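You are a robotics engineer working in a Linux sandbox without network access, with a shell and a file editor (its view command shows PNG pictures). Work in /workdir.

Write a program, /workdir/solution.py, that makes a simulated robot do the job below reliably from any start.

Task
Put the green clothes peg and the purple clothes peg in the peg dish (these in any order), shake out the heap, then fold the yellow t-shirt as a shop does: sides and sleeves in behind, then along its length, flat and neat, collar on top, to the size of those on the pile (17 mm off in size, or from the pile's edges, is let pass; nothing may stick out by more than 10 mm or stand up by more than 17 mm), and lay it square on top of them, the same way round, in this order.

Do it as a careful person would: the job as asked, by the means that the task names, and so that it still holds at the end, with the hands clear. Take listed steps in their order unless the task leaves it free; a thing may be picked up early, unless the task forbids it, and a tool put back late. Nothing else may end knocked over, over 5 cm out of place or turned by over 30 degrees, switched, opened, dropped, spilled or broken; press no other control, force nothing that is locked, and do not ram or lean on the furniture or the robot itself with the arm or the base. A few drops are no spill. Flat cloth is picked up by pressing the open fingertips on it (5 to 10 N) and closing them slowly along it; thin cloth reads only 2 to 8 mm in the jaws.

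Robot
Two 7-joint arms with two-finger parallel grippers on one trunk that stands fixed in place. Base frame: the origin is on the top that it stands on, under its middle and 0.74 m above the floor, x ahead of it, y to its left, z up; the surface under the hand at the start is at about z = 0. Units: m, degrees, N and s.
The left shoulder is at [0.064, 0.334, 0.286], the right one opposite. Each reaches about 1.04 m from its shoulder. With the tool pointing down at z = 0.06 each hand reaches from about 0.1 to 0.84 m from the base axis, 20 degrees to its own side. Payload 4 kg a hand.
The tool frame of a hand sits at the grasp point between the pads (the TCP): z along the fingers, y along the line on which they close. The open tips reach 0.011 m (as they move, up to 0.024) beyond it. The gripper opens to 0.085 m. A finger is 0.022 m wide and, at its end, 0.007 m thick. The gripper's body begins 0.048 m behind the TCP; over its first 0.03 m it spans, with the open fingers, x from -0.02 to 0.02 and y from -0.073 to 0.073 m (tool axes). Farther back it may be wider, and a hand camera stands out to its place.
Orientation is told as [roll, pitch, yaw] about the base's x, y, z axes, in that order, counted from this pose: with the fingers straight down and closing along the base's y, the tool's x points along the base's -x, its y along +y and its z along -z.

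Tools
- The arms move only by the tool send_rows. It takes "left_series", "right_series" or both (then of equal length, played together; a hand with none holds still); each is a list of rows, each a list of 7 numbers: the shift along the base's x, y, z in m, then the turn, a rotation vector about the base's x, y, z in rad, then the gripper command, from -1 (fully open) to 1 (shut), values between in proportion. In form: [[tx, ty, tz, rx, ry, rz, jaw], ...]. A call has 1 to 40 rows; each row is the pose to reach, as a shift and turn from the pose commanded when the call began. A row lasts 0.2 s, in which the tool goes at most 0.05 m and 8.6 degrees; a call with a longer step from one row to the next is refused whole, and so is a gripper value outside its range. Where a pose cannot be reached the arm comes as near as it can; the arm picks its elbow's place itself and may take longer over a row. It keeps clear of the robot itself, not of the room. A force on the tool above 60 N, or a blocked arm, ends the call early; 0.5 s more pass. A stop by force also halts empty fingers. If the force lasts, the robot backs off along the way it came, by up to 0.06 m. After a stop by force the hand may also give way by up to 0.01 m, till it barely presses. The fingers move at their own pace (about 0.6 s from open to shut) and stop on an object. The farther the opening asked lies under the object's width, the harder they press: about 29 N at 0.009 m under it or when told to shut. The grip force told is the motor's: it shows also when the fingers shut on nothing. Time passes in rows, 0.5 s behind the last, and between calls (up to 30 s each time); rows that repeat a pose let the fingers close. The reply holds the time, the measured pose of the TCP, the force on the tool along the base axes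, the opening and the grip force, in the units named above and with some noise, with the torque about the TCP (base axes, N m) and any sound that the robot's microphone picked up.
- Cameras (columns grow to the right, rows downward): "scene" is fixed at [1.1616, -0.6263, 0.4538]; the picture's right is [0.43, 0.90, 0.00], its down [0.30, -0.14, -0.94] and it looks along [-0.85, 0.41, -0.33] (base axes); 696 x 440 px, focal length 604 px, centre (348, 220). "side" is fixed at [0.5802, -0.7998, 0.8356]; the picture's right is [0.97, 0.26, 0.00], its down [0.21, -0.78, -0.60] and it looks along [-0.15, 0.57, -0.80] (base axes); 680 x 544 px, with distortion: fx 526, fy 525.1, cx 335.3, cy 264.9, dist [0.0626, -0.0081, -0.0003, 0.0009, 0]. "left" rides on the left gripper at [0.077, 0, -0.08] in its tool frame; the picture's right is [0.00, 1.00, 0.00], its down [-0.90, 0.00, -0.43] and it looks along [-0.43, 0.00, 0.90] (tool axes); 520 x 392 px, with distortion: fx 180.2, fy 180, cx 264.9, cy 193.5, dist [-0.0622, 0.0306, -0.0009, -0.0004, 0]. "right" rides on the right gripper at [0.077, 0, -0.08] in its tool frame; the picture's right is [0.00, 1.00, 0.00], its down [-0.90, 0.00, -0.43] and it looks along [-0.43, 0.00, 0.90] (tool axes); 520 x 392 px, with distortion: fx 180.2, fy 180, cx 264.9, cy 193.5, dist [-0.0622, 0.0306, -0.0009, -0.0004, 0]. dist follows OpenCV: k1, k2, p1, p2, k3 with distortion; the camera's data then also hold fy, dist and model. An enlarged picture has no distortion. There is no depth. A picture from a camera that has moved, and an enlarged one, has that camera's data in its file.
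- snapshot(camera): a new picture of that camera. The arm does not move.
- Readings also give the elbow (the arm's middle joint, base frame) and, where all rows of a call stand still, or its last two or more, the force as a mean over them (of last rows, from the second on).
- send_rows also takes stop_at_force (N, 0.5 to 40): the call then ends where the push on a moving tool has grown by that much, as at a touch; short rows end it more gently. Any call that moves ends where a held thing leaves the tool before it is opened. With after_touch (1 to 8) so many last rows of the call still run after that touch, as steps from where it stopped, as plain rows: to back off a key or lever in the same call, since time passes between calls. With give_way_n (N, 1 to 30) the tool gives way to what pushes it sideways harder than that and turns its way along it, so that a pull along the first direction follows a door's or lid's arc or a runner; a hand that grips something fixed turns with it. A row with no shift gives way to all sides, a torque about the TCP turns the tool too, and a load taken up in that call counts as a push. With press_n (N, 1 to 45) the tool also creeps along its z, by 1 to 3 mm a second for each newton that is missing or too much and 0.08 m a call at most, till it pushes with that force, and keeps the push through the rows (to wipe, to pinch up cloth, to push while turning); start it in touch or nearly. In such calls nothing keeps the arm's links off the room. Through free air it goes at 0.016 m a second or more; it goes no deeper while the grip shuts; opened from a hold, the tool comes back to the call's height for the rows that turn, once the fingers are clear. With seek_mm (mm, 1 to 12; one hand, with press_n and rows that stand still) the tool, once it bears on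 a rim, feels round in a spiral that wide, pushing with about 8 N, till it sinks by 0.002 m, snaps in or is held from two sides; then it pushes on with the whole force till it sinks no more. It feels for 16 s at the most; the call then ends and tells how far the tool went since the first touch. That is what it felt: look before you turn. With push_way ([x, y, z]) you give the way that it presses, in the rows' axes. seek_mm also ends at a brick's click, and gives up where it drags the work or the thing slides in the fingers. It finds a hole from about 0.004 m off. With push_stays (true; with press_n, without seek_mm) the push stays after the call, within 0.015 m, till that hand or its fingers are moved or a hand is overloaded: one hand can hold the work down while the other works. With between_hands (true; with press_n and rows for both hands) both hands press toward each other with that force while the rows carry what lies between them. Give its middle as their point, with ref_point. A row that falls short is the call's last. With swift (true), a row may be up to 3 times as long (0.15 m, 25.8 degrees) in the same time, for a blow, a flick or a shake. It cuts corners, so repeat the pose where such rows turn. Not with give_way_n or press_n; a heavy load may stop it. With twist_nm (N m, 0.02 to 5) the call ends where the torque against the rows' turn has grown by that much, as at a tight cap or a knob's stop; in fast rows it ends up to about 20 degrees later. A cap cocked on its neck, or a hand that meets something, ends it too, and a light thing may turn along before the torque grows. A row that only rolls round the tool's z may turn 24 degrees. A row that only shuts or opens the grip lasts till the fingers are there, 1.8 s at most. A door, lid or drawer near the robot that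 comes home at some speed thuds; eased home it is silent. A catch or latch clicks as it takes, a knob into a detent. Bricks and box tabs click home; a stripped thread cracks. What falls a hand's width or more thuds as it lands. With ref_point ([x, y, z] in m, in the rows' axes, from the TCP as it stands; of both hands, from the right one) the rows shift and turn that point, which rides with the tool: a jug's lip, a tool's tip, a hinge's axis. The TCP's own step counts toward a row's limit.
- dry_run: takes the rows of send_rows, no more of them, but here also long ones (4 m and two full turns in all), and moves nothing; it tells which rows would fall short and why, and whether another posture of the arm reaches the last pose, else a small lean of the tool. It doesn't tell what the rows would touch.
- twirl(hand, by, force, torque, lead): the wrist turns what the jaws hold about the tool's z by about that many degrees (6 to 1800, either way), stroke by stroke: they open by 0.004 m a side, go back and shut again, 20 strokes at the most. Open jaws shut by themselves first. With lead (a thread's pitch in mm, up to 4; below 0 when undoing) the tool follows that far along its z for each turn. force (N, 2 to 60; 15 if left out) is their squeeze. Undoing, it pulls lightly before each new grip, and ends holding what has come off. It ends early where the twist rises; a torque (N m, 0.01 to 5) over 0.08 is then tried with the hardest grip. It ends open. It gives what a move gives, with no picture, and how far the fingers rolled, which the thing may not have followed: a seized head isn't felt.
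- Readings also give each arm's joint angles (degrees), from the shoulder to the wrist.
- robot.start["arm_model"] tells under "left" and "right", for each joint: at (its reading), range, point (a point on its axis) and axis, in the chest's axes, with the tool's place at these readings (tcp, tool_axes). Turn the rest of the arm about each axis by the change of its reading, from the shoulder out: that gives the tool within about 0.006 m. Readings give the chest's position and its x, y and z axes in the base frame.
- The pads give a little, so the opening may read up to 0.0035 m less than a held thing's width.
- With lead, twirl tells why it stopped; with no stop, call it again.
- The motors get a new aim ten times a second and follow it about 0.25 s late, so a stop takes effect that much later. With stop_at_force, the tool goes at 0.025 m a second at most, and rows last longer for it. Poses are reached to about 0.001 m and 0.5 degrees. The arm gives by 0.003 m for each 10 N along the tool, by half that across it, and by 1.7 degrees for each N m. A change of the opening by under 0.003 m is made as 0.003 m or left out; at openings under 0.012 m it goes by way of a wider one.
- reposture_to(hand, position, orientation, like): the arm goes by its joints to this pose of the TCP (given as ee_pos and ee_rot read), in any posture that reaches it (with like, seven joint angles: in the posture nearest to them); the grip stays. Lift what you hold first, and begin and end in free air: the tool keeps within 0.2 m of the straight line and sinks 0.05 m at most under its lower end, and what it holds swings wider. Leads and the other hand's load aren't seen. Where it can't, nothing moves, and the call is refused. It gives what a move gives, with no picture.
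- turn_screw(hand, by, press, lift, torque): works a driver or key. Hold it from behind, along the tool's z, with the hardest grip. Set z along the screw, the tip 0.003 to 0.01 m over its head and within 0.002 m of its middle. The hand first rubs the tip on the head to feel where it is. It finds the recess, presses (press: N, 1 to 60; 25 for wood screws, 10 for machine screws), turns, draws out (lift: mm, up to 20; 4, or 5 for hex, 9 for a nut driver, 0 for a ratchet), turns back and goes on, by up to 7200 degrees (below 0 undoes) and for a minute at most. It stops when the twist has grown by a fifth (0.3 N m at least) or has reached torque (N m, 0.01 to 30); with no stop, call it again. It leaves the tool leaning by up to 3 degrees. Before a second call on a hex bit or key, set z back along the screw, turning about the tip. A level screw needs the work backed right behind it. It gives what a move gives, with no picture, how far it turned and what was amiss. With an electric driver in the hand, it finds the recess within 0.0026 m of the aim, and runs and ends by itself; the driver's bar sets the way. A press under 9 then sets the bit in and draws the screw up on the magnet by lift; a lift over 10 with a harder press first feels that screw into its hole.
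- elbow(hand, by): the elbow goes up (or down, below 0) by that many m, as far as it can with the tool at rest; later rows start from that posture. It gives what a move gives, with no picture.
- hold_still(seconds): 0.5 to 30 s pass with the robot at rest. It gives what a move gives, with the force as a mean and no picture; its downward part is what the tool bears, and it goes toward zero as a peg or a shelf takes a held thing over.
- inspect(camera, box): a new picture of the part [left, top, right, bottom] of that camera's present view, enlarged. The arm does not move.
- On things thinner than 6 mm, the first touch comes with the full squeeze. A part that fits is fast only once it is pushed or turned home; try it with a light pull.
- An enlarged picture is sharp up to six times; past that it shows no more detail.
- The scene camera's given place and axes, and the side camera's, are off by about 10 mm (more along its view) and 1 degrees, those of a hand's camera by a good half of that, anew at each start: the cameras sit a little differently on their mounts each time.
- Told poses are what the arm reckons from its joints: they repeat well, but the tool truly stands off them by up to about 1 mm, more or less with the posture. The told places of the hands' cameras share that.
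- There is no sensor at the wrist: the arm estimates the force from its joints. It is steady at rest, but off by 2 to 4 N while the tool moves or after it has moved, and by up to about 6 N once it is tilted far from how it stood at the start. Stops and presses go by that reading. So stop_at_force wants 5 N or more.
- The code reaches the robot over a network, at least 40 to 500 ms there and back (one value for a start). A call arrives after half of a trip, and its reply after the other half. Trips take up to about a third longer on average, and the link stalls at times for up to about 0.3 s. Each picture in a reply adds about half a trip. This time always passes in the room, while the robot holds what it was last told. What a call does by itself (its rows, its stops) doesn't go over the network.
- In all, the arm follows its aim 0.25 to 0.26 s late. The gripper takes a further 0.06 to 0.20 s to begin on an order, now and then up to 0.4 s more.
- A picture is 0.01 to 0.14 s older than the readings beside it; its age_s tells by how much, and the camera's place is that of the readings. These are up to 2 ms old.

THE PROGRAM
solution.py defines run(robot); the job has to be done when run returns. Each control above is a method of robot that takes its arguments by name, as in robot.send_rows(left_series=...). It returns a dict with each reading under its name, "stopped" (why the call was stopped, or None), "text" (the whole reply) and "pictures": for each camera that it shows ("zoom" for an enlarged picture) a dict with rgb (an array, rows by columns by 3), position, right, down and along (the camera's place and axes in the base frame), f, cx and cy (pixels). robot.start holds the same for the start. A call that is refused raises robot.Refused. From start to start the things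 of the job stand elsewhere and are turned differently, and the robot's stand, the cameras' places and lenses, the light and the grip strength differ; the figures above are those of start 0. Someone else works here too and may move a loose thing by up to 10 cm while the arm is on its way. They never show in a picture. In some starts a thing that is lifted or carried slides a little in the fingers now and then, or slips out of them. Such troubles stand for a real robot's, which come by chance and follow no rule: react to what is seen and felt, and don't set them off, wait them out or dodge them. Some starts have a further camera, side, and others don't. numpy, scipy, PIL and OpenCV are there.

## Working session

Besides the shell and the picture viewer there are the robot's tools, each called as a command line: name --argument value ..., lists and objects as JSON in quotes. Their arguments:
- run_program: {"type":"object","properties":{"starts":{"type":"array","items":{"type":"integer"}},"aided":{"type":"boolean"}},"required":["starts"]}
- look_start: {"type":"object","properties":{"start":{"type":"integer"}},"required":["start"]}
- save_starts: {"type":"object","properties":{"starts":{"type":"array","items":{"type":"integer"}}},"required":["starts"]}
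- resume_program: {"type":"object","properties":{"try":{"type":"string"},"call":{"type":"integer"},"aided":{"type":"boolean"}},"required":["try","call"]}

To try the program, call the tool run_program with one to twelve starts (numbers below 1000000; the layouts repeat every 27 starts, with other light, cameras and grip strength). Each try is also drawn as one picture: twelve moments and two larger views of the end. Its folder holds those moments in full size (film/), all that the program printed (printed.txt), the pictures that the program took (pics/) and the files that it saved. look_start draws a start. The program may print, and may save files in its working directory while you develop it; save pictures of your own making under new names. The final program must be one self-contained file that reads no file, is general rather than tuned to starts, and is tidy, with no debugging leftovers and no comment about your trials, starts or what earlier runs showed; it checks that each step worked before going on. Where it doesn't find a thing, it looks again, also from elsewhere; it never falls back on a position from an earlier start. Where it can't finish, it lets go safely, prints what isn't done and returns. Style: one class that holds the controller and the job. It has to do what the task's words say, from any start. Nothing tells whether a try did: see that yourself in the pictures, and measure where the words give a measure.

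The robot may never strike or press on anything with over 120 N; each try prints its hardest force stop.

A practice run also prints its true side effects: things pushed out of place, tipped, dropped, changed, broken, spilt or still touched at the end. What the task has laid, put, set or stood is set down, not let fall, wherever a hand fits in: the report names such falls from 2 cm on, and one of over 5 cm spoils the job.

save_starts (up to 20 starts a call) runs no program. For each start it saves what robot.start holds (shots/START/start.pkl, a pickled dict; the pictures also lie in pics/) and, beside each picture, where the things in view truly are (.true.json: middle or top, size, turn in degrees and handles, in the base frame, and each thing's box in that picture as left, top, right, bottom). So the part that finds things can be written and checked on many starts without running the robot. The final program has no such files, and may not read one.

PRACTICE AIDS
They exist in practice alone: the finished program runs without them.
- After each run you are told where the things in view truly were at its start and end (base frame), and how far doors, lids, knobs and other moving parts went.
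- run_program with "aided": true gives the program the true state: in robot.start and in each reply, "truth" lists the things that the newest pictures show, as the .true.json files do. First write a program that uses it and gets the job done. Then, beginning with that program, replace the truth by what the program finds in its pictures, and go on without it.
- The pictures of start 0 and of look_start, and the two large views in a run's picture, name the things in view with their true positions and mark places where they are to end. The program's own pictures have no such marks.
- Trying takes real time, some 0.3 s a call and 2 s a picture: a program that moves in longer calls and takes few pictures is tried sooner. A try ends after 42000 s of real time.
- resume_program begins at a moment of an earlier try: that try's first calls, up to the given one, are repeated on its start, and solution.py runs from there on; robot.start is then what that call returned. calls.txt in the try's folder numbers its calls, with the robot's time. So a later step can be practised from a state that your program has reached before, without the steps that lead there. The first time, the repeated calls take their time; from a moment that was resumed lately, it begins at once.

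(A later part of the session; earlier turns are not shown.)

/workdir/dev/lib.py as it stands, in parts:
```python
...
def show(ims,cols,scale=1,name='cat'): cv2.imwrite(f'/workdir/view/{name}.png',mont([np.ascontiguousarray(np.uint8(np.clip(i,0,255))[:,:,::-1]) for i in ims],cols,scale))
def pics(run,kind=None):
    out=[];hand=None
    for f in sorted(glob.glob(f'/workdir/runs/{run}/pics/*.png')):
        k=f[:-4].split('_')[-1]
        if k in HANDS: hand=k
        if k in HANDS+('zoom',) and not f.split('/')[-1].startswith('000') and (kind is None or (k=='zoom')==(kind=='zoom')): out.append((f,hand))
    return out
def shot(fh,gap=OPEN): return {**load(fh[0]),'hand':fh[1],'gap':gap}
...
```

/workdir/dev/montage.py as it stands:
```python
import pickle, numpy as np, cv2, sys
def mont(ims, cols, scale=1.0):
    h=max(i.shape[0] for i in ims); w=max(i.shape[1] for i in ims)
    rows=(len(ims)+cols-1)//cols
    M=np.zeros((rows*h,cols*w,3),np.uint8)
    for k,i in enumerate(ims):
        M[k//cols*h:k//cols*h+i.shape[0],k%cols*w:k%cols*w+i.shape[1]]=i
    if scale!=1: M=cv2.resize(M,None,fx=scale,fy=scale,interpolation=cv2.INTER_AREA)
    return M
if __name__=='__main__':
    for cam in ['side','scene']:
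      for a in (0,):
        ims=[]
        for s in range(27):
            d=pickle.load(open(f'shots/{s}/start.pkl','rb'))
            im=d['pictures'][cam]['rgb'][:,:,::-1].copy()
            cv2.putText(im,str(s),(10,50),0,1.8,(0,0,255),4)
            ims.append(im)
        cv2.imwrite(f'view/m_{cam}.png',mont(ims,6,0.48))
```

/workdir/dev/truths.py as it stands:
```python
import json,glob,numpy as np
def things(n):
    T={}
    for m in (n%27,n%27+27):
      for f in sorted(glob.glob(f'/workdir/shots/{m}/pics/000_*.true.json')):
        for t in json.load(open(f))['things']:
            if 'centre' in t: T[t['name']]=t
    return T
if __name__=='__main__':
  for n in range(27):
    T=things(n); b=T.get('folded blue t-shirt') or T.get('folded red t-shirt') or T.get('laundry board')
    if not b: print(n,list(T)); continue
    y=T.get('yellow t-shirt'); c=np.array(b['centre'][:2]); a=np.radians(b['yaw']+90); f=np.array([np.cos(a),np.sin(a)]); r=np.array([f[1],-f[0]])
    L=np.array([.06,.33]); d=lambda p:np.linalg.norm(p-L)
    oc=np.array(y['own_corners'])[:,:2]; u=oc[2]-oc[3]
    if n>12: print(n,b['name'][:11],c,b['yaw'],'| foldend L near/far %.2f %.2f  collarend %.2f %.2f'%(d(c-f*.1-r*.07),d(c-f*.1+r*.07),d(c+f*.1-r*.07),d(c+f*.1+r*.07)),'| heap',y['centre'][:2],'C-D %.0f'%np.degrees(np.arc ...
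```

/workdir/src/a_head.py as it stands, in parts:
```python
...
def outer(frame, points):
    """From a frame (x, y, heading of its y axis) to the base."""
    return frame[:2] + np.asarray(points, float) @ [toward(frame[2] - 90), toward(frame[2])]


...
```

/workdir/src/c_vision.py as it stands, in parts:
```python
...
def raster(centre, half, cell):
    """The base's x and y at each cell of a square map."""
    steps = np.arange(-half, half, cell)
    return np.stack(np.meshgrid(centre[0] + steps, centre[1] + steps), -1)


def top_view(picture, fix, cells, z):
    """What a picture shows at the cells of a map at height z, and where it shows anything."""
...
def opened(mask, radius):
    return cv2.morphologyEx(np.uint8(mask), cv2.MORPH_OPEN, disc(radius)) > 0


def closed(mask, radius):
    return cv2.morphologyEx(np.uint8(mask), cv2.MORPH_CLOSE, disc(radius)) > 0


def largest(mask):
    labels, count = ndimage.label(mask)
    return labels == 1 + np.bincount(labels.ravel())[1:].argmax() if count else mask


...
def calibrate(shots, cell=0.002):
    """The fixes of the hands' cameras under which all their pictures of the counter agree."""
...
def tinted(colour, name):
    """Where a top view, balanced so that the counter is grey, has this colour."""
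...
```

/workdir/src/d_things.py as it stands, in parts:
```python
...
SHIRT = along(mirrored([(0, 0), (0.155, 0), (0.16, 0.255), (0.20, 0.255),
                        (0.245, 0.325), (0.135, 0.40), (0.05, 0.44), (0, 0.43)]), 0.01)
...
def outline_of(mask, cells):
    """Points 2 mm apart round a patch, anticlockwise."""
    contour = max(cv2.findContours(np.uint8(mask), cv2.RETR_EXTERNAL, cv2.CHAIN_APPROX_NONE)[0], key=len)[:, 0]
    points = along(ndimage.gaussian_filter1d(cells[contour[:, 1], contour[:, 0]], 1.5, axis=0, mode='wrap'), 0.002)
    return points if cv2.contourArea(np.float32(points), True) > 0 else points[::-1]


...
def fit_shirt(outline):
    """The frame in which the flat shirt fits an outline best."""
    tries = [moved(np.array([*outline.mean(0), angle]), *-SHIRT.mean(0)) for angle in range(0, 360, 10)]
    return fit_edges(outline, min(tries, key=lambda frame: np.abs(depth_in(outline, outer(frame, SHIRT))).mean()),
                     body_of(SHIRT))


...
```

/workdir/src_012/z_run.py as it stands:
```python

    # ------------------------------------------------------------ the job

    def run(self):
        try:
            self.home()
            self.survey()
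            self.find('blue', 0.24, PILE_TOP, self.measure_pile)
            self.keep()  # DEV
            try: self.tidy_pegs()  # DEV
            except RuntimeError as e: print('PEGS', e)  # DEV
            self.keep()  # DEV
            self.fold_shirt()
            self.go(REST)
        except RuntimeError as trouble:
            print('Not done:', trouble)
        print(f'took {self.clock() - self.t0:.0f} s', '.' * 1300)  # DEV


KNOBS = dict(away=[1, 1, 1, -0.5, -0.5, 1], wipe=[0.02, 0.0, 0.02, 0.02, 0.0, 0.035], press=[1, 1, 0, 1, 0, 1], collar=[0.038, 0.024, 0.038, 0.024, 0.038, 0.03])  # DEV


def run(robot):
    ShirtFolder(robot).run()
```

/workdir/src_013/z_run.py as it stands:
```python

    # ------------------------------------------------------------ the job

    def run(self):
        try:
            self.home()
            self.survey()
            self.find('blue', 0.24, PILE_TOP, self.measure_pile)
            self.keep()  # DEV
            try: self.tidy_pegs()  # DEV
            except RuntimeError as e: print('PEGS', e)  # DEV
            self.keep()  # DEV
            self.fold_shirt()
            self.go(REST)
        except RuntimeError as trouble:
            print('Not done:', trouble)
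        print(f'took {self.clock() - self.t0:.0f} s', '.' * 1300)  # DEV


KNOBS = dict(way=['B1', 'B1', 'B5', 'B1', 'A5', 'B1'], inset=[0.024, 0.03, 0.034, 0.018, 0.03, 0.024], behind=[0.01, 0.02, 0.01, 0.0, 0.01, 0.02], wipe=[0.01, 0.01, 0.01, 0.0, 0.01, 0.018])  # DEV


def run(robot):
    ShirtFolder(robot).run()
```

```bash
cd /workdir; sed -n 251,500p src/f_cloth.py; cat src/z_run.py
```

```text
        if step is LAY:
            options = [(cost, grips, moved(site, 0, INSET)) for cost, site in self.sites]
        else:
            options = [(cost + 2 * swap, grips[::-1] if swap else grips, site)
                       for swap in (0, 1) for cost, site in self.drapes]
        best = 20, None, None, None
        for cost, grips, site in sorted(options, key=lambda option: option[0]):
            cost += 3 * sum(np.allclose(site, other) for other in shunned)
            if cost < min(best[0], 12):
                more, path = share(lay_tracks(grips, site, *step.hang))
                best = min(best, (cost + more, path, grips, site), key=lambda found: found[0])
        self.say('lay', best[0], best[2], best[3])  # DEV
        if best[1] and ease({hand: changed(p, lean=(0, 0)) for hand, p in best[1][0].items()}, True)[0] < 1.2:
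            return best[1:]
        return None, None, None

    def draw_out(self, step, path, site):
        """Lifts the pinched shirt, pulls it taut, shakes it if crumpled and draws it out. False if the arms got stuck."""
        lifted = self.move(path[1:4], 0.04, persist=1) and self.holds_cloth(HANDS)
        across = unit(path[3]['left'][:2] - path[3]['right'][:2])

        def apart(poses, span):
            middle = (poses['left'][:2] + poses['right'][:2]) / 2
            poses = {hand: changed(poses[hand], xy=middle + across * side * span / 2, lean=(0, 0))
                     for hand, side in zip(HANDS, (1, -1))}
            return ease({hand: changed(p, z=max(p[2], self.above(p, 0.005)[2])) for hand, p in poses.items()})[1]

        if lifted:
            self.move([apart(path[3], step.hang[0] + 0.012)], 0.02, stop_at_force=5)
        span = np.linalg.norm(self.at['left'][:2] - self.at['right'][:2]) - 0.012
        self.say('span', span + 0.012)  # DEV
        top = apart(path[3], span)
        self.move([top])
        if lifted and (step is DRAPE or not self.shaken):
            down = {hand: changed(p, (*-toward(site[2]) * 0.04, -0.07)) for hand, p in top.items()}
            self.move([down, top] * 3 + [top] * 2, swift=True)
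            self.shaken = True
        self.dev_shot(top['left'][:3] / 2 + top['right'][:3] / 2 - [0, 0, 0.22], 0.65)  # DEV
        laid = self.move([apart(poses, span) for poses in path[5:-1]], 0.035, persist=2)
        self.release(HANDS, site[2] + 180, 0.004, 0.025)
        self.places['yellow'] = outer(site, (0, 0.45 * step.hang[1]))
        return laid

    def fetch(self, outline, goal):
        """Pulls the shirt with one hand a stretch toward a place where both hands reach it."""
        tip = outline[np.linalg.norm(outline - goal, axis=1).argmin()]
        grip = min(self.cleared(tip_grips(outline)), key=lambda grip: np.linalg.norm(grip[:2] - tip))
        way = unit(goal - grip[:2]) * np.clip(np.linalg.norm(goal - grip[:2]), 0.08, 0.2)
        cost, path = share([[pose(grip[:2] + way * k, z, grip[2]) for k, z in ((0, 0), (0.2, 0.03), (1, 0.03), (1, 0.005))]])
        self.say('fetch', cost, grip, way)  # DEV
        if cost < 3 and self.pinch(path, [grip], outline, INSET + 0.004):
            self.move(path[1:], 0.03, persist=1)
            self.release(path[0], grip[2] + 180, 0.004, 0.025)
            self.places['yellow'] = self.places['yellow'] + way / 2

    def spread(self):
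        """Shakes the shirt out and lays it flat, face down. Gives its outline and its frame."""
        goal, done, shunned, held, misses = outer(self.sites[0][1], (0, LENGTH / 2)), [], [], [], 0
        for attempt in range(12):
            outline, hem, face_up = self.see_shirt(0.3 if attempt else 0.2)
            shirt, slack = fit_shirt(outline), min(0.013 + 0.003 * done.count('hem'), 0.022)
            off, sleeves = self.misfit(outline, shirt, body_of(SHIRT)), self.misfit(outline, shirt, SHIRT).max()
            self.say('shirt', shirt, 'body', np.percentile(off, (50, 90, 100)), 'sleeves', sleeves, 'hem', hem is not None, 'up', face_up, sorted(DEBUG)[:2]); DEBUG.clear()  # DEV
            self.dev_frame(shirt, SHIRT); self.keep()  # DEV
            flat = np.percentile(off, 90) < slack and off.max() < 2.5 * slack
            if flat and not face_up and sleeves < 0.09:
                return outline, shirt
            if np.percentile(off, 70) < 0.02:
                hem = stretch_between(outline, *outer(shirt, [(-HEM / 2, 0), (HEM / 2, 0)]))
            holds = [(DRAPE, tip_grips(outline, misses // 2 + rank, held), INSET + 0.004) for rank in range(4)]
            worn = misses > 2 or (done[-2:] == ['hem', 'hem'] and not flat)
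            if (done or self.shaken) and hem is not None and len(hem) > 100 and not worn:
                holds.insert(0, (LAY, hem_grips(outline, hem)[::-1 if face_up else 1], INSET))
            for step, grips, inset in holds[:1 if np.linalg.norm(outline.mean(0) - goal) > 0.2 else None]:
                path, grips, site = self.plan_lay(step, self.cleared(grips, inset), shunned)
                if path and self.pinch(path, grips, outline, inset):
                    shunned += [site] * (not self.draw_out(step, path, site))
                    done.append('hem' if step is LAY else 'tips')
                    held, misses = [p[:2] for p in self.at.values()], -1
                if path:
                    misses += 1
                    break
            else:
                self.fetch(outline, goal)
        raise RuntimeError('the shirt does not lie flat')

    # ------------------------------------------------------------ folding it

    def fold(self, grips, crease, outline, tilt, z):
        """Pinches the cloth, carries it over a crease and lets it go. False if it could not be taken."""
        cost, path = share(fold_tracks(grips, crease))
        self.say('fold', cost, grips)  # DEV
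        if cost > 4 or not self.pinch(path, grips, outline, 0.022, tilt):
            return False
        self.move(path[1:], 0.035, persist=1)
        self.release(path[0], grips[0][2], z)
        return True

    def expect(self, outline, shirt, edge, slack, name):
        if np.percentile(self.misfit(outline, shirt, body_of(edge)), 85) > slack:
            raise RuntimeError(f'the shirt is out of shape after folding {name}')

    def fold_side(self, steps, outline, shirt):
        """Folds one side and its sleeve in. Gives the new outline and frame."""
        side, second = np.sign(steps[0].crease[0]), steps[1] is DOUBLE

        def unfolded():
            return [grip for grip in self.cleared(side_grips(outline, shirt, side))
                    if side * inner(shirt, grip[:2])[0] > CREASE + 0.008]

        for failures in range(5):
            outline, shirt = self.make_room(steps, outline, shirt, failures)
            other = np.median(sides_of(outline, shirt, 0.07, 0.38)[:, int(side < 0)]) if second else -side * CREASE
            line = side * (CREASE - 0.001) + np.clip(other + side * CREASE, -0.008, 0.008)
            self.say('side', side, line)  # DEV
            if unfolded():
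                self.fold(unfolded(), outer(shirt, (line, WAIST)), outline, 0, 0.003 + 0.002 * second)
                outline, shirt = self.follow(shirt, steps[1].edge)
            if not unfolded():
                self.expect(outline, shirt, steps[1].edge, 0.024, 'a side in')
                return outline, shirt
        raise RuntimeError('a side of the shirt cannot be folded in')

    def fold_length(self, outline, shirt):
        """Folds the hem up behind the collar. Gives the new outline and frame."""
        for failures in range(5):
            outline, shirt = self.make_room([DOUBLE, STACK], outline, shirt, failures)
            y = inner(shirt, outline)[:, 1]
            line = y.max() - (LENGTH - WAIST)
            self.say('strip', np.percentile(y, 4), y.max(), line)  # DEV
            if self.fold(self.cleared(end_grips(outline, shirt, DOUBLE, 0.022)), outer(shirt, (0, line)), outline, 3, 0.005):
                outline, shirt = self.follow(shirt, PACKET)
                self.say('folded', inner(shirt, outline).min(0), inner(shirt, outline).max(0))  # DEV
                if np.ptp(inner(shirt, outline)[:, 1]) < LENGTH - 0.03:
                    self.expect(outline, shirt, PACKET, 0.024, 'it along its length')
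                    return outline, shirt
            outline, shirt = self.follow(shirt, DOUBLE.edge)
        raise RuntimeError('the shirt cannot be folded along its length')

    # ------------------------------------------------------------ laying it on the pile

    def plan_stack(self, grips):
        """Cost and path of the easiest way to take the folded shirt by its fold and turn it over onto the pile."""
        goal, turn = outer(self.pile, (0, DEEP + 0.024 - PILE[1] / 2)), wrap(self.pile[2] + 180 - grips[0][2])
        return min((share(hang_tracks(grips, goal, way)) for way in turn + np.array([0, -360, 360]) if abs(way) < 210),
                   key=lambda found: found[0])

    def turn_over(self, path, shirt):
        """Lays the pinched shirt on the pile. If a hand loses it or gets stuck, puts it back and gives False."""
        for start, end in (1, 2), (2, len(path) - 6), (len(path) - 6, len(path)):
            laying = end == len(path)
            if laying:
                self.raise_elbows(HANDS)
                self.rest(1.0)
                self.dev_shot(path[-6]['left'][:3] / 2 + path[-6]['right'][:3] / 2 - [0, 0, 0.1], 0.45)  # DEV
            self.move(path[start:end], 0.03 if laying else 0.035, persist=2)
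            behind = max(np.linalg.norm(self.at[hand][:3] - p[:3]) for hand, p in path[end - 1].items())
            if behind > (0.035 if laying else 0.08) or not (laying or self.holds_cloth(HANDS)):
                reached = np.argmin([np.linalg.norm(poses['left'][:3] - self.at['left'][:3]) for poses in path])
                self.move(path[reached:0:-1] + [{hand: resting(p, 0.008) for hand, p in path[0].items()}], 0.035, persist=2)
                self.release(HANDS, shirt[2] + 180, 0.005)
                return False
        self.release(HANDS, self.pile[2] + 180, 0.004, 0.018)
        self.places['yellow'] = self.pile[:2]
        return True

    def stack(self, outline, shirt):
        """Lays the folded shirt on the pile, collar up."""
        self.find('blue', 0.24, PILE_TOP, self.measure_pile)
        for failures in range(5):
            outline, shirt = self.make_room([STACK], outline, shirt, failures)
            middle = np.mean(np.percentile(inner(shirt, outline)[:, 0], (1, 99)))
            grips = end_grips(outline, moved(shirt, middle), STACK, DEEP)
            path = set_back(self.plan_stack(grips)[1])
            path[-1] = {hand: resting(p, PILE_TOP + 0.004) for hand, p in path[-1].items()}
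            self.say('packet', shirt, np.ptp(inner(shirt, outline), axis=0)); self.keep()  # DEV
            if self.pinch(path, grips, outline, DEEP, 10) and self.turn_over(path, shirt):
                return
            outline, shirt = self.follow(shirt, PACKET)
            self.expect(outline, shirt, PACKET, 0.024, 'it and lifting it')
        raise RuntimeError('the folded shirt cannot be taken up')

    def square_up(self, shirt):
        """Slides the shirt square onto the pile. The hand goes twice as far, as the upper layers give before all follow."""
        frames = (moved(frame, *-PACKET.mean(0)) for frame in (shirt, 2 * self.pile - shirt))
        self.slide(self.plan_slide(PACKET, *frames, PILE_TOP)[1])

    def pat(self, spots):
        """Presses the open fingertips on the shirt on the pile, with the hand over each of these spots in turn."""
        track = [pose(outer(self.pile, spot), PILE_TOP + z, self.pile[2], OPEN) for spot in spots for z in (0.05, 0.007)]
        path = [{hand: resting(p, p[2]) for hand, p in poses.items()} for poses in share([track], firm=range(len(track)))[1]]
        self.home()
        if self.approach(path, 0.04, OPEN):
            for up, down in zip(path[::2], path[1::2]):
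                self.move([up, down, down], 0.025)
                self.move([up], 0.025)

    def check_pile(self):
        """Looks whether the shirt lies front up on the pile and has its size. Gives its outline and its frame."""
        outline, _, face_up = self.see_shirt(0.18)
        if not face_up or edges_off(self.pile, outline) > 0.045:
            raise RuntimeError('the shirt does not lie front up on the pile')
        shirt = straighten(self.pile, outline, (0.12, 0.82))[0]
        self.say('placed', np.int32(1000 * (np.r_[-inner(self.pile, outline).min(0), inner(self.pile, outline).max(0)] - np.tile(PILE, 2) / 2)), np.round(inner(self.pile, shirt[:2]) * 1000, 1), round(shirt[2] - self.pile[2], 1), np.int32(sides_of(outline, self.pile, -0.08, 0.06)[::2].T * 1000).tolist()); self.keep()  # DEV
        points = inner(shirt, outline)
        juts = np.percentile(points[:, 0], (0, 100)) - np.median(sides_of(outline, shirt, -0.09, 0.085), 0)
        self.say('juts', juts, np.ptp(points, axis=0))  # DEV
        if np.abs(np.ptp(points, axis=0) - PILE).max() > 0.022 or np.abs(juts).max() > 0.014:
            raise RuntimeError('the folded shirt is not neat and of the size of the others')
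        return outline, shirt

    def thickness(self, outline):
        """Points well inside the shirt on the pile, and how high it stands there, from two pictures side by side."""
        pictures, cells = [self.look(self.pile, 0.18, PILE_TOP + 0.02)], raster(self.pile, 0.15, 0.001)
        hand = pictures[0]['hand']
        beside = np.array([changed(self.at[hand], shift * tool_axes(self.at[hand])[:, 1]) for shift in (-0.07, 0.07)])
        self.move([{hand: beside[arm_model(hand, beside)[0].argmin()]}])
        pictures.append(self.picture(hand, raster(self.pile, 0.18, 0.002), PILE_TOP + 0.02))
        __import__('pickle').dump((pictures, self.fix[hand], outline, self.pile, 0.08), open(f"stereo_{self.reading['time']:06.1f}.pkl", 'wb'))  # DEV
        height = relief(pictures, self.fix[hand], cells, PILE_TOP + np.arange(0, 0.055, 0.001))[::3, ::3].ravel() - PILE_TOP
        points = cells[::3, ::3].reshape(-1, 2)
        inside = depth_in(outline, points) > 0.029
        return inner(self.pile, points[inside]), height[inside]

    def settle(self):
        """Pats the shirt on the pile flat, slides it square if it lies askew, and pats each hump that is left."""
        for slides_left in 2, 1, 0:
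            self.pat(LAYERED)
            outline, shirt = self.check_pile()
            if not slides_left or edges_off(self.pile, outline) < max(0.0115, edges_off(shirt, outline) + 0.004):
                break
            self.square_up(shirt)
        for pats_left in 2, 1, 0:
            points, height = self.thickness(outline)
            spots = [(x, y - np.copysign(OPEN / 2, y)) for x, y in humps(points, height, THICK)]
            self.say('thick', np.median(height), height.max(), np.round(spots, 3).tolist())  # DEV
            if not (spots and pats_left):
                break
            self.pat(spots)
            outline, _ = self.check_pile()
        off, proud = edges_off(self.pile, outline), np.percentile(height, 98) - np.median(height)
        if off > 0.021 or proud > 0.017:
            raise RuntimeError('the shirt does not lie square and flat on the pile')
        print(f'The shirt lies on the pile, its edges within {1000 * off:.0f} mm of the others '
              f'and flat to {1000 * proud:.0f} mm.')

    # ------------------------------------------------------------ the job

    def fold_shirt(self):
        """Takes the shirt from however it lies to the top of the pile."""
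        self.plan_sites()
        outline, shirt = self.spread()
        steps = min((steps_from(first) for first in (-1, 1)), key=lambda steps: self.total_effort(steps[:2], shirt))
        outline, shirt = self.fold_side(steps, outline, shirt)
        outline, shirt = self.fold_side(steps[1:], outline, shirt)
        outline, shirt = self.fold_length(outline, shirt)
        self.stack(outline, shirt)
        self.settle()

    def tidy_shirt(self):
        """Folds the shirt onto the pile, from the beginning again if it gets out of shape."""
        self.find('blue', 0.24, PILE_TOP, self.measure_pile)
        for tries_left in 2, 1, 0:
            try:
                return self.fold_shirt()
            except (RuntimeError, ValueError, IndexError) as trouble:
                self.say('TROUBLE', __import__('traceback').format_exc())  # DEV
                if not tries_left:
                    raise
                print(f'Beginning the shirt again: {trouble}.')
                self.withdraw()

    def withdraw(self):
        """Sets down whatever a hand still holds and takes both hands clear."""
        for hand in HANDS:
            if self.at[hand][6] < 0.001 and self.holds_cloth([hand]):
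                self.move([{hand: self.above(self.at[hand], 0.004)}], stop_at_force=8)
                self.move([self.shifted([hand], gap=0.03)] * 3)
        self.go(REST)

    def run(self):
        todo = ['putting the pegs in the dish', 'folding the shirt onto the pile', 'taking the hands clear']
        try:
            self.home()
            self.survey()
            self.find('blue', 0.24, PILE_TOP, self.measure_pile)
            self.keep()  # DEV
            for step in self.tidy_pegs, self.tidy_shirt, self.withdraw:
                step()
                todo.pop(0)
        except Exception as trouble:
            self.say('TROUBLE', __import__('traceback').format_exc())  # DEV
            with suppress(RuntimeError):
                self.withdraw()
                todo.pop()
            if todo:
                print(f'Not done: {"; ".join(todo)} ({trouble}).')
        print(f'took {self.clock() - self.t0:.0f} s', '.' * 1300)  # DEV


KNOBS = dict()  # DEV


def run(robot):
    ShirtFolder(robot).run()
```

```bash
cd /workdir; ls runs/028_start33392/pics | grep png | tr '\n' ' '; echo; ls runs/028_start33392/film; awk 'NR>=200' runs/028_start33392/calls.txt | cut -c1-170
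```

```text
000_left.png 000_right.png 000_scene.png 000_side.png 007_left.png 008_right.png 012_left.png 013_right.png 016_left.png 017_right.png 021_left.png 022_right.png 026_left.png 027_right.png 031_left.png 032_right.png 036_right.png 037_zoom.png 040_right.png 041_zoom.png 045_right.png 046_zoom.png 049_right.png 050_zoom.png 054_right.png 055_zoom.png 059_right.png 068_right.png 076_right.png 077_zoom.png 081_right.png 089_right.png 097_right.png 098_zoom.png 102_right.png 103_zoom.png 107_right.png 108_zoom.png 115_left.png 116_right.png 134_right.png 135_zoom.png 141_left.png 142_right.png 158_right.png 159_zoom.png 165_left.png 166_right.png 176_left.png 177_zoom.png 188_left.png 189_zoom.png 194_left.png 195_right.png 205_left.png 206_zoom.png 212_left.png 213_right.png 223_right.png 224_zoom.png 228_right.png 229_zoom.png 239_left.png 240_zoom.png 246_left.png 247_right.png 277_right.png 278_zoom.png 281_right.png 282_zoom.png 285_right.png 286_zoom.png 299_right.png 300_zoom.png 303_right.png 304_zoom.png 307_right.png 308_zoom.png 
00_0s.png
01_28s.png
02_48s.png
03_79s.png
04_98s.png
05_156s.png
06_184s.png
07_230s.png
08_277s.png
09_372s.png
10_456s.png
11_544s.png
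200 440.3 s send_rows
201 443.1 s send_rows
202 444.2 s send_rows
203 446.1 s send_rows
204 447.1 s hold_still
205 447.2 s snapshot
206 447.3 s inspect
207 455.9 s reposture_to
208 456.7 s reposture_to
209 459.7 s send_rows
210 460.8 s hold_still
211 460.9 s snapshot
212 461.0 s snapshot
213 462.0 s send_rows
214 463.4 s send_rows
215 465.5 s send_rows
216 466.9 s send_rows
217 469.6 s send_rows
218 472.0 s send_rows
219 473.6 s hold_still
220 477.0 s send_rows
221 478.9 s send_rows
222 481.1 s send_rows
223 485.3 s reposture_to
224 488.4 s reposture_to
225 491.8 s send_rows
226 493.3 s send_rows
227 494.3 s send_rows
228 495.8 s send_rows
229 496.8 s send_rows
230 498.6 s send_rows
231 499.6 s send_rows
232 501.3 s send_rows
233 502.3 s send_rows
234 503.9 s send_rows
235 504.8 s send_rows
236 506.6 s send_rows
237 507.5 s send_rows
238 509.5 s send_rows
239 510.6 s hold_still
240 510.7 s snapshot
241 510.8 s inspect
242 512.7 s send_rows
243 513.7 s hold_still
244 513.8 s snapshot
245 513.9 s inspect
246 514.9 s send_rows
247 516.0 s hold_still
248 516.0 s snapshot
249 516.1 s inspect
250 518.5 s reposture_to
251 520.6 s reposture_to
252 523.6 s send_rows
253 525.1 s send_rows
254 526.1 s send_rows
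255 528.3 s send_rows
256 529.2 s send_rows
257 530.6 s send_rows
258 531.6 s send_rows
259 533.4 s send_rows
260 534.5 s hold_still
261 534.6 s snapshot
262 534.7 s inspect
263 536.5 s send_rows
264 537.6 s hold_still
265 537.7 s snapshot
266 537.8 s inspect
267 538.8 s send_rows
268 539.8 s hold_still
269 539.9 s snapshot
270 540.0 s inspect
271 543.7 s send_rows
```

```bash
cd /workdir/dev; python3 last.py '028_*'; cat lib.py; cat ../src/y_dev.py; cat build.py
```

```text
import sys,glob,json,os,pickle,time,numpy as np,cv2
sys.path.insert(0,'/workdir/dev')
from geo import load
from truths import things
from montage import mont
exec(compile(''.join(open(f).read() for f in sorted(glob.glob('/workdir/src/*.py'))),'solution.py','exec'),globals())
np.set_printoptions(suppress=True,precision=3,linewidth=220)
def show(ims,cols,scale=1,name='cat'): cv2.imwrite(f'/workdir/view/{name}.png',mont([np.ascontiguousarray(np.uint8(np.clip(i,0,255))[:,:,::-1]) for i in ims],cols,scale))
def pics(run,kind=None):
    out=[];hand=None
    for f in sorted(glob.glob(f'/workdir/runs/{run}/pics/*.png')):
        k=f[:-4].split('_')[-1]
        if k in HANDS: hand=k
        if k in HANDS+('zoom',) and not f.split('/')[-1].startswith('000') and (kind is None or (k=='zoom')==(kind=='zoom')): out.append((f,hand))
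    return out
def shot(fh,gap=OPEN): return {**load(fh[0]),'hand':fh[1],'gap':gap}
def job(run,k=0):
    j=object.__new__(ShirtFolder); fs=sorted(glob.glob(f'/workdir/runs/{run}/state_*.pkl'),key=lambda f:float(f.split('_')[-1][:-4])); vars(j).update(pickle.load(open(fs[k],'rb'))); j.say=lambda *a:None; return j

    def dev_start(self):  # DEV
        import time, os  # DEV
        self.t0, self.log, self.clock = time.time(), open('log.txt', 'w'), time.time  # DEV
        np.set_printoptions(suppress=True, precision=4, linewidth=250, legacy='1.25')  # DEV
        try: self.number = int(os.getcwd().split('start')[-1])  # DEV
        except ValueError: self.number = 0  # DEV
        self.variant = self.number // 27 % 6  # DEV
        self.has_side = 'side' in self.robot.start['pictures']  # DEV
        self.cams = {k: {a: b for a, b in v.items() if a != 'rgb'} for k, v in self.robot.start['pictures'].items() if k in ('side', 'scene')}  # DEV
    def knob(self, name, default):  # DEV
        return KNOBS[name][self.variant] if name in KNOBS else default  # DEV
    def say(self, *words):  # DEV
        print(f"[{self.clock() - self.t0:.0f}s t={self.reading['time']}]", *words, file=self.log, flush=True)  # DEV
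    def say_move(self, hands, short, n):  # DEV
        r = self.reading; import inspect  # DEV
        self.say('  ', inspect.stack()[2].function, n, *[f"{h[0]} {np.round(self.at[h], 3).tolist()} F{r[h + '_wrist_force']} g{r[h + '_finger_gap']} J{np.int32(r[h + '_joint angles']).tolist()}" for h in hands], *([ 'SHORT', (r['stopped'] or '')[:160], [r[h + '_ee_pos'] for h in hands], [l[:250] for l in r['text'].split('\n') if 'reach' in l or 'angles' in l]] if short else []))  # DEV
    def keep(self):  # DEV
        import pickle  # DEV
        pickle.dump({k: v for k, v in vars(self).items() if k not in ('robot', 'reading', 'log', 'clock', 't0', 'drawn', 'last')}, open(f"state_{self.reading['time']:.0f}.pkl", 'wb'))  # DEV
    def dev_shot(self, point, size, names=('side', 'scene')):  # DEV
        for name, c in self.cams.items():  # DEV
            if name not in names: continue  # DEV
            ray = (np.array(point) - c['position']) @ np.array([c['right'], c['down'], c['along']]).T  # DEV
            u, v, h = c['cx'] + c['f'] * ray[0] / ray[2], c['cy'] + c['f'] * ray[1] / ray[2], c['f'] * size / 2 / ray[2]  # DEV
            box = np.clip([u - h, v - 0.8 * h, u + h, v + 0.8 * h], 0, [2 * c['cx'] - 25, 2 * c['cy'] - 25] * 2)  # DEV
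            try: r = self.robot.inspect(camera=name, box=[int(k) for k in box])  # DEV
            except self.robot.Refused as e: self.say('no shot', e); continue  # DEV
            cv2.imwrite(f"v_{self.reading['time']:06.1f}_{name}.jpg", r['pictures']['zoom']['rgb'][..., ::-1])  # DEV
            truth = [t for t in r.get('truth') or [] if 'yellow' in str(t.get('name'))]  # DEV
            if name == 'scene': self.say('BLUE', [(t['centre'], t.get('yaw')) for t in r.get('truth') or [] if 'blue' in str(t.get('name'))])  # DEV
            if truth and name == 'scene': self.say('TRUTH', {k: v for k, v in truth[0].items() if k not in ('name', 'box', 'boxes')})  # DEV
    def dev_view(self, colour, cells, outline):  # DEV
        self.drawn = np.ascontiguousarray(np.uint8(np.clip(colour * 110, 0, 255))[..., ::-1]), cells[0, 0], f"v_{self.reading['time']:06.1f}_a.jpg"; self.outline = outline  # DEV
        cv2.polylines(self.drawn[0], [np.int32((outline - cells[0, 0]) * 1000)], True, (0, 0, 255), 1); cv2.imwrite(self.drawn[2], self.drawn[0][::-1])  # DEV
        self.dev_shot([*self.places['yellow'], 0.03], 0.1 + np.ptp(outline, axis=0).max())  # DEV
    def dev_frame(self, frame, edge):  # DEV
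        cv2.polylines(self.drawn[0], [np.int32((outer(frame, edge) - self.drawn[1]) * 1000)], True, (255, 255, 0), 1); cv2.imwrite(self.drawn[2], self.drawn[0][::-1])  # DEV
    def dev_stereo(self, z):  # DEV
        import pickle  # DEV
        hand = self.last['hand']; cells = raster(self.places['yellow'], 0.2 if z > 0.015 else 0.28, 0.002); p = self.at[hand]  # DEV
        way = min((-1, 1), key=lambda k: arm_model(hand, changed(p, k * 0.07 * tool_axes(p)[:, 1])[None])[0][0])  # DEV
        self.move([{hand: changed(p, way * 0.07 * tool_axes(p)[:, 1])}])  # DEV
        pickle.dump(([self.last, self.picture(hand, cells, z)], self.fix[hand], self.outline, self.pile, z), open(f"stereo_{self.reading['time']:06.1f}.pkl", 'wb'))  # DEV
import glob,sys
s=''.join(open(f).read() for f in sorted(glob.glob('/workdir/src/*.py')))
if 'final' in sys.argv: s=''.join(l for l in s.splitlines(True) if not l.rstrip().endswith('# DEV'))
import re
if 'final' in sys.argv: s=re.sub(r'\n{3,}(?=    )','\n\n',re.sub(r'\n{4,}','\n\n\n',s))
compile(s,'solution.py','exec'); open('/workdir/solution.py','w').write(s); print(len(s.splitlines()),'lines')
```

View /workdir/view/cat.png

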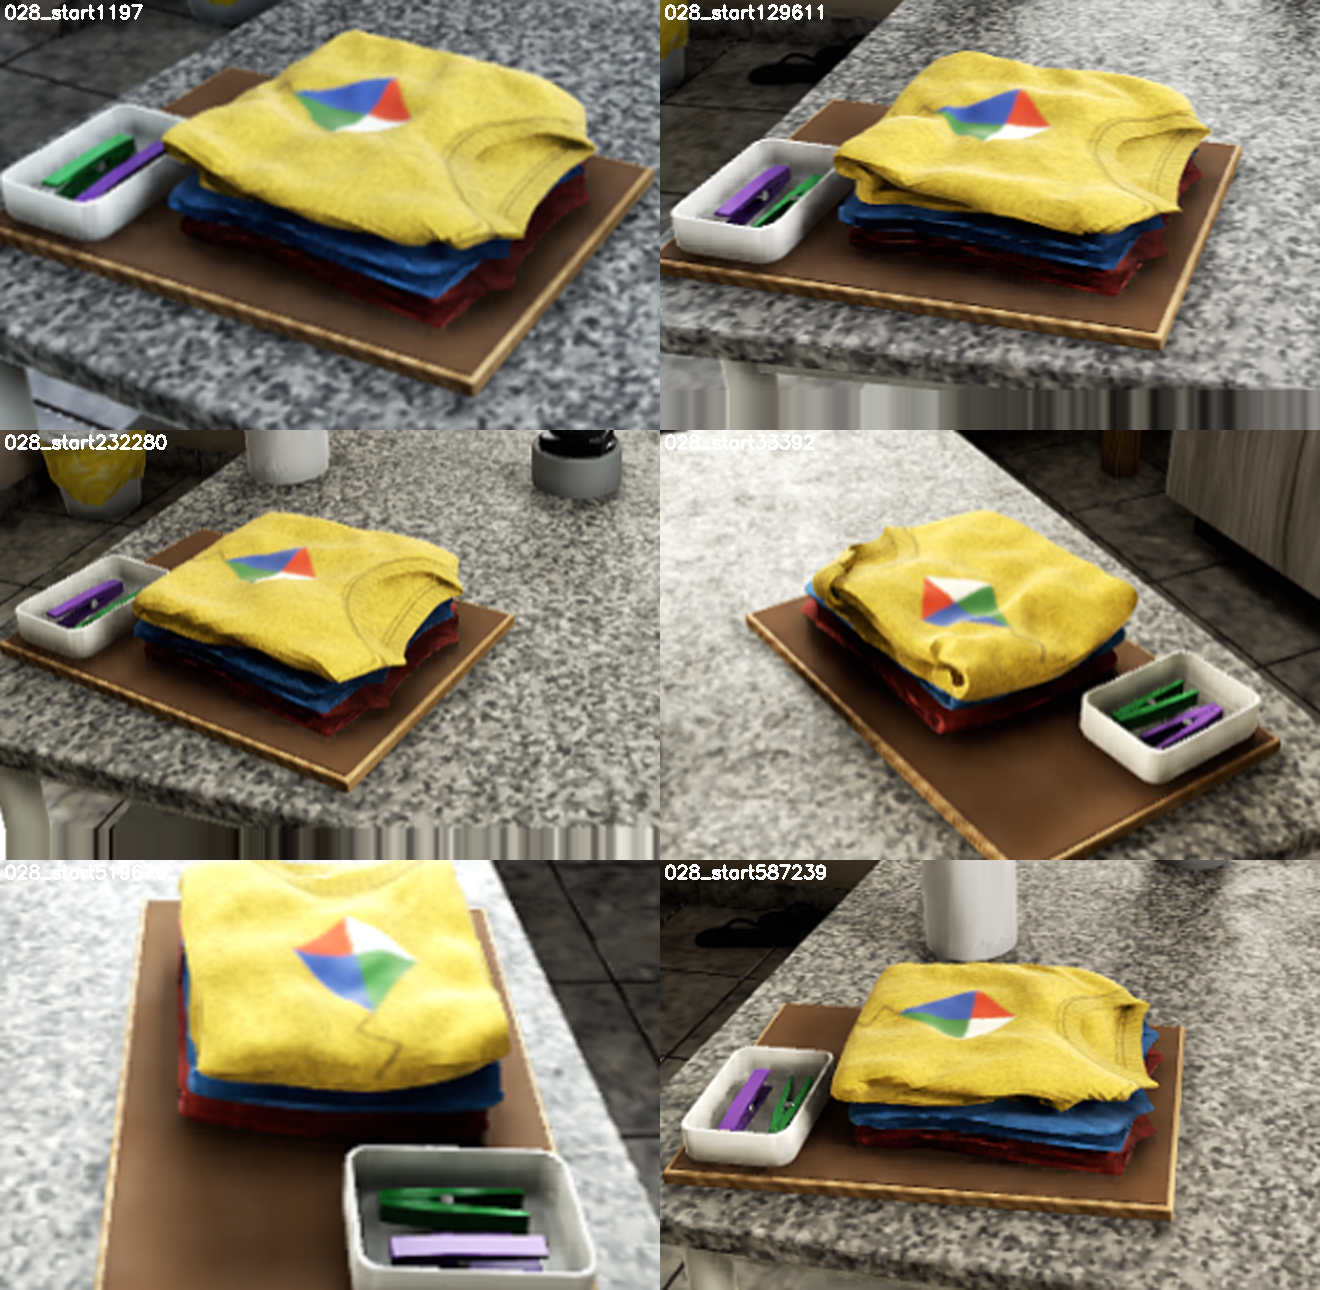

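```bash
cd /workdir/dev; python3 - <<'E'
import cv2
from montage import mont
r='/workdir/runs/028_start33392/'
ims=[cv2.imread(r+f) for f in ('pics/206_zoom.png','pics/240_zoom.png','pics/278_zoom.png','pics/246_left.png','pics/247_right.png','film/10_456s.png')]
ims=[cv2.resize(i,(640,480)) for i in ims]
cv2.imwrite('/workdir/view/b.png',mont(ims,3,1))
E
```

```text
(no output)
```

View /workdir/view/b.png

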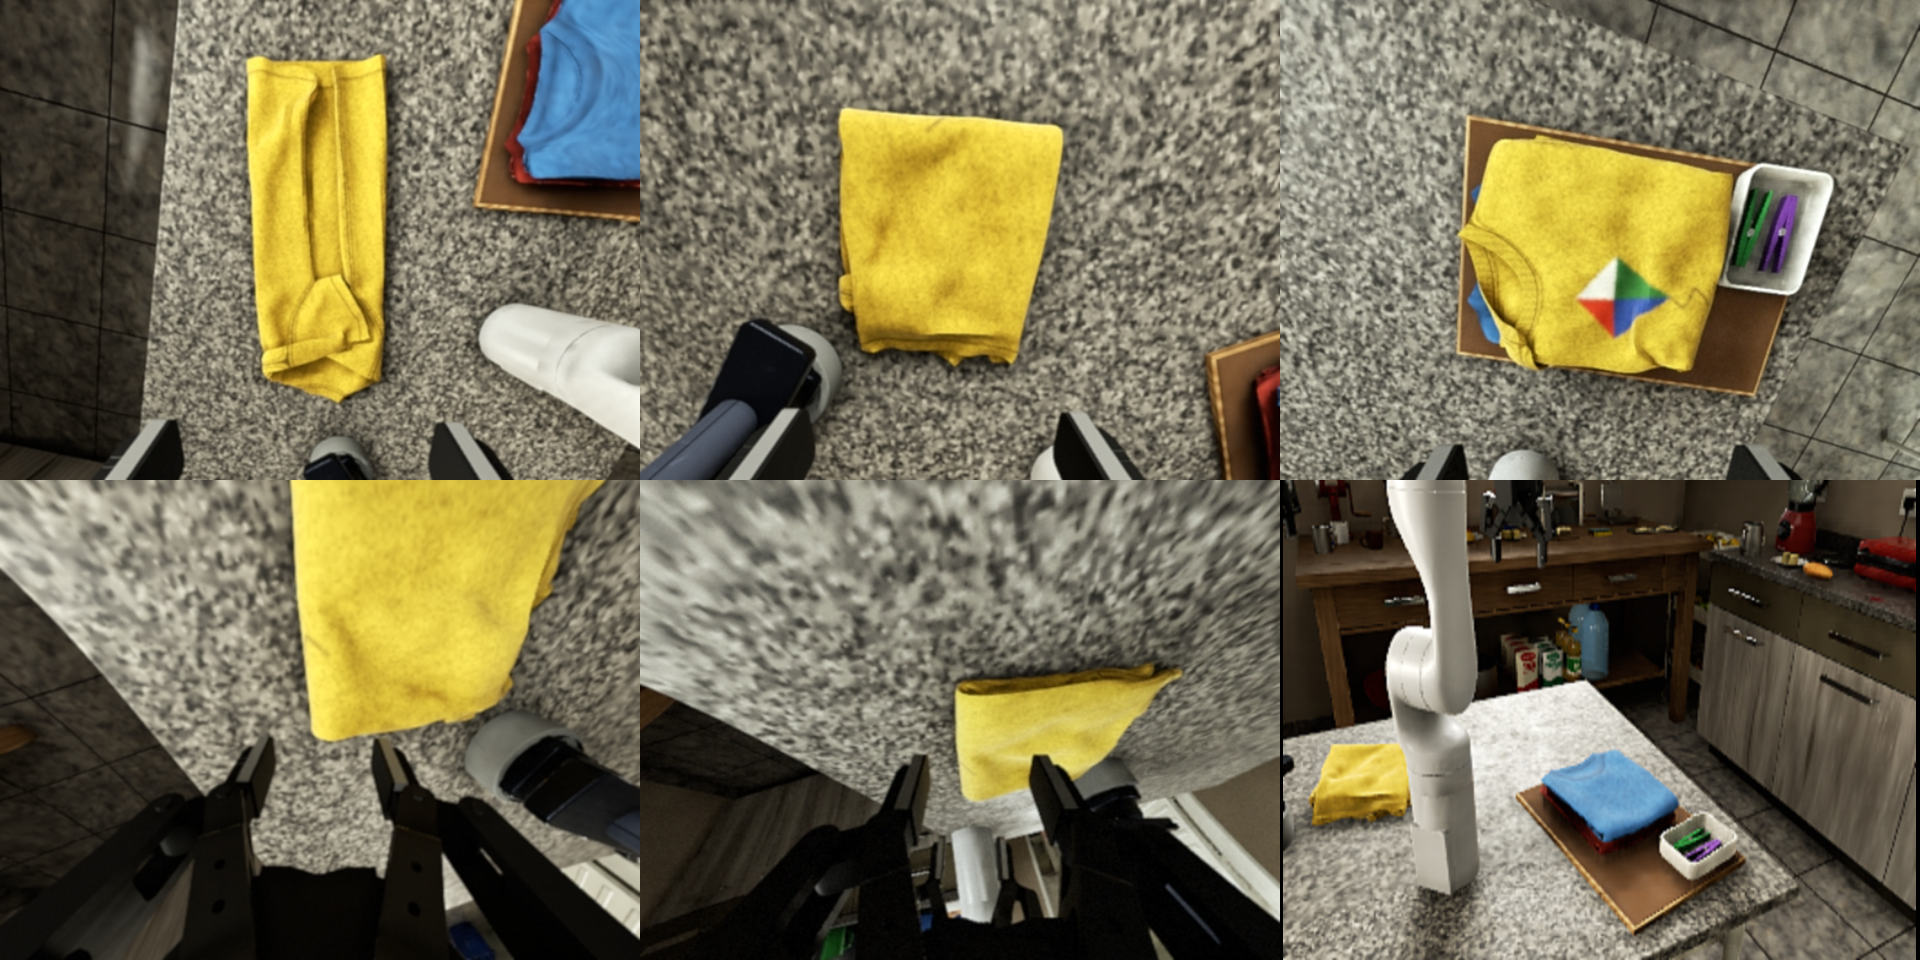

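```bash
cd /workdir/dev; cat > s33.py <<'E'
from lib import *
run=sys.argv[1]; nums=[int(a) for a in sys.argv[2:]]
fix,_,_=calibrate([(h,shot((f,h))) for f,h in pics(run,'plain')[:12]])
out=[]
for f,h in pics(run,'zoom'):
    n=int(f.split('/')[-1][:3])
    if n not in nums: continue
    P=shot((f,h)); cells=raster((.35,0),.9,.004); c,seen=top_view(P,fix[h],cells,.005)
    m=largest(opened(tinted(c/np.median(c[seen],0).mean(),'yellow'),1))
    cells=raster(cells[m].mean(0),.32,.001); c,seen=top_view(P,fix[h],cells,.005)
    g=np.median(c[seen],0).mean()
    m=ndimage.binary_fill_holes(largest(closed(opened(tinted(c/g,'yellow'),3),4)))
    o=outline_of(m,cells); fr=fit_shirt(o)
    im=np.ascontiguousarray(np.uint8(np.clip(c/np.percentile(c,99)*255,0,255)))
    cv2.polylines(im,[np.int32((outer(fr,SHIRT)-cells[0,0])*1000)],True,(0,255,255),1)
    im=np.ascontiguousarray(im[::-1]); cv2.putText(im,str(n),(3,16),0,.6,(255,255,255),2); out.append(im)
show(out,2,1.2)
E
python3 s33.py 028_start33392 159 177 189 206
```

```text
(no output)
```

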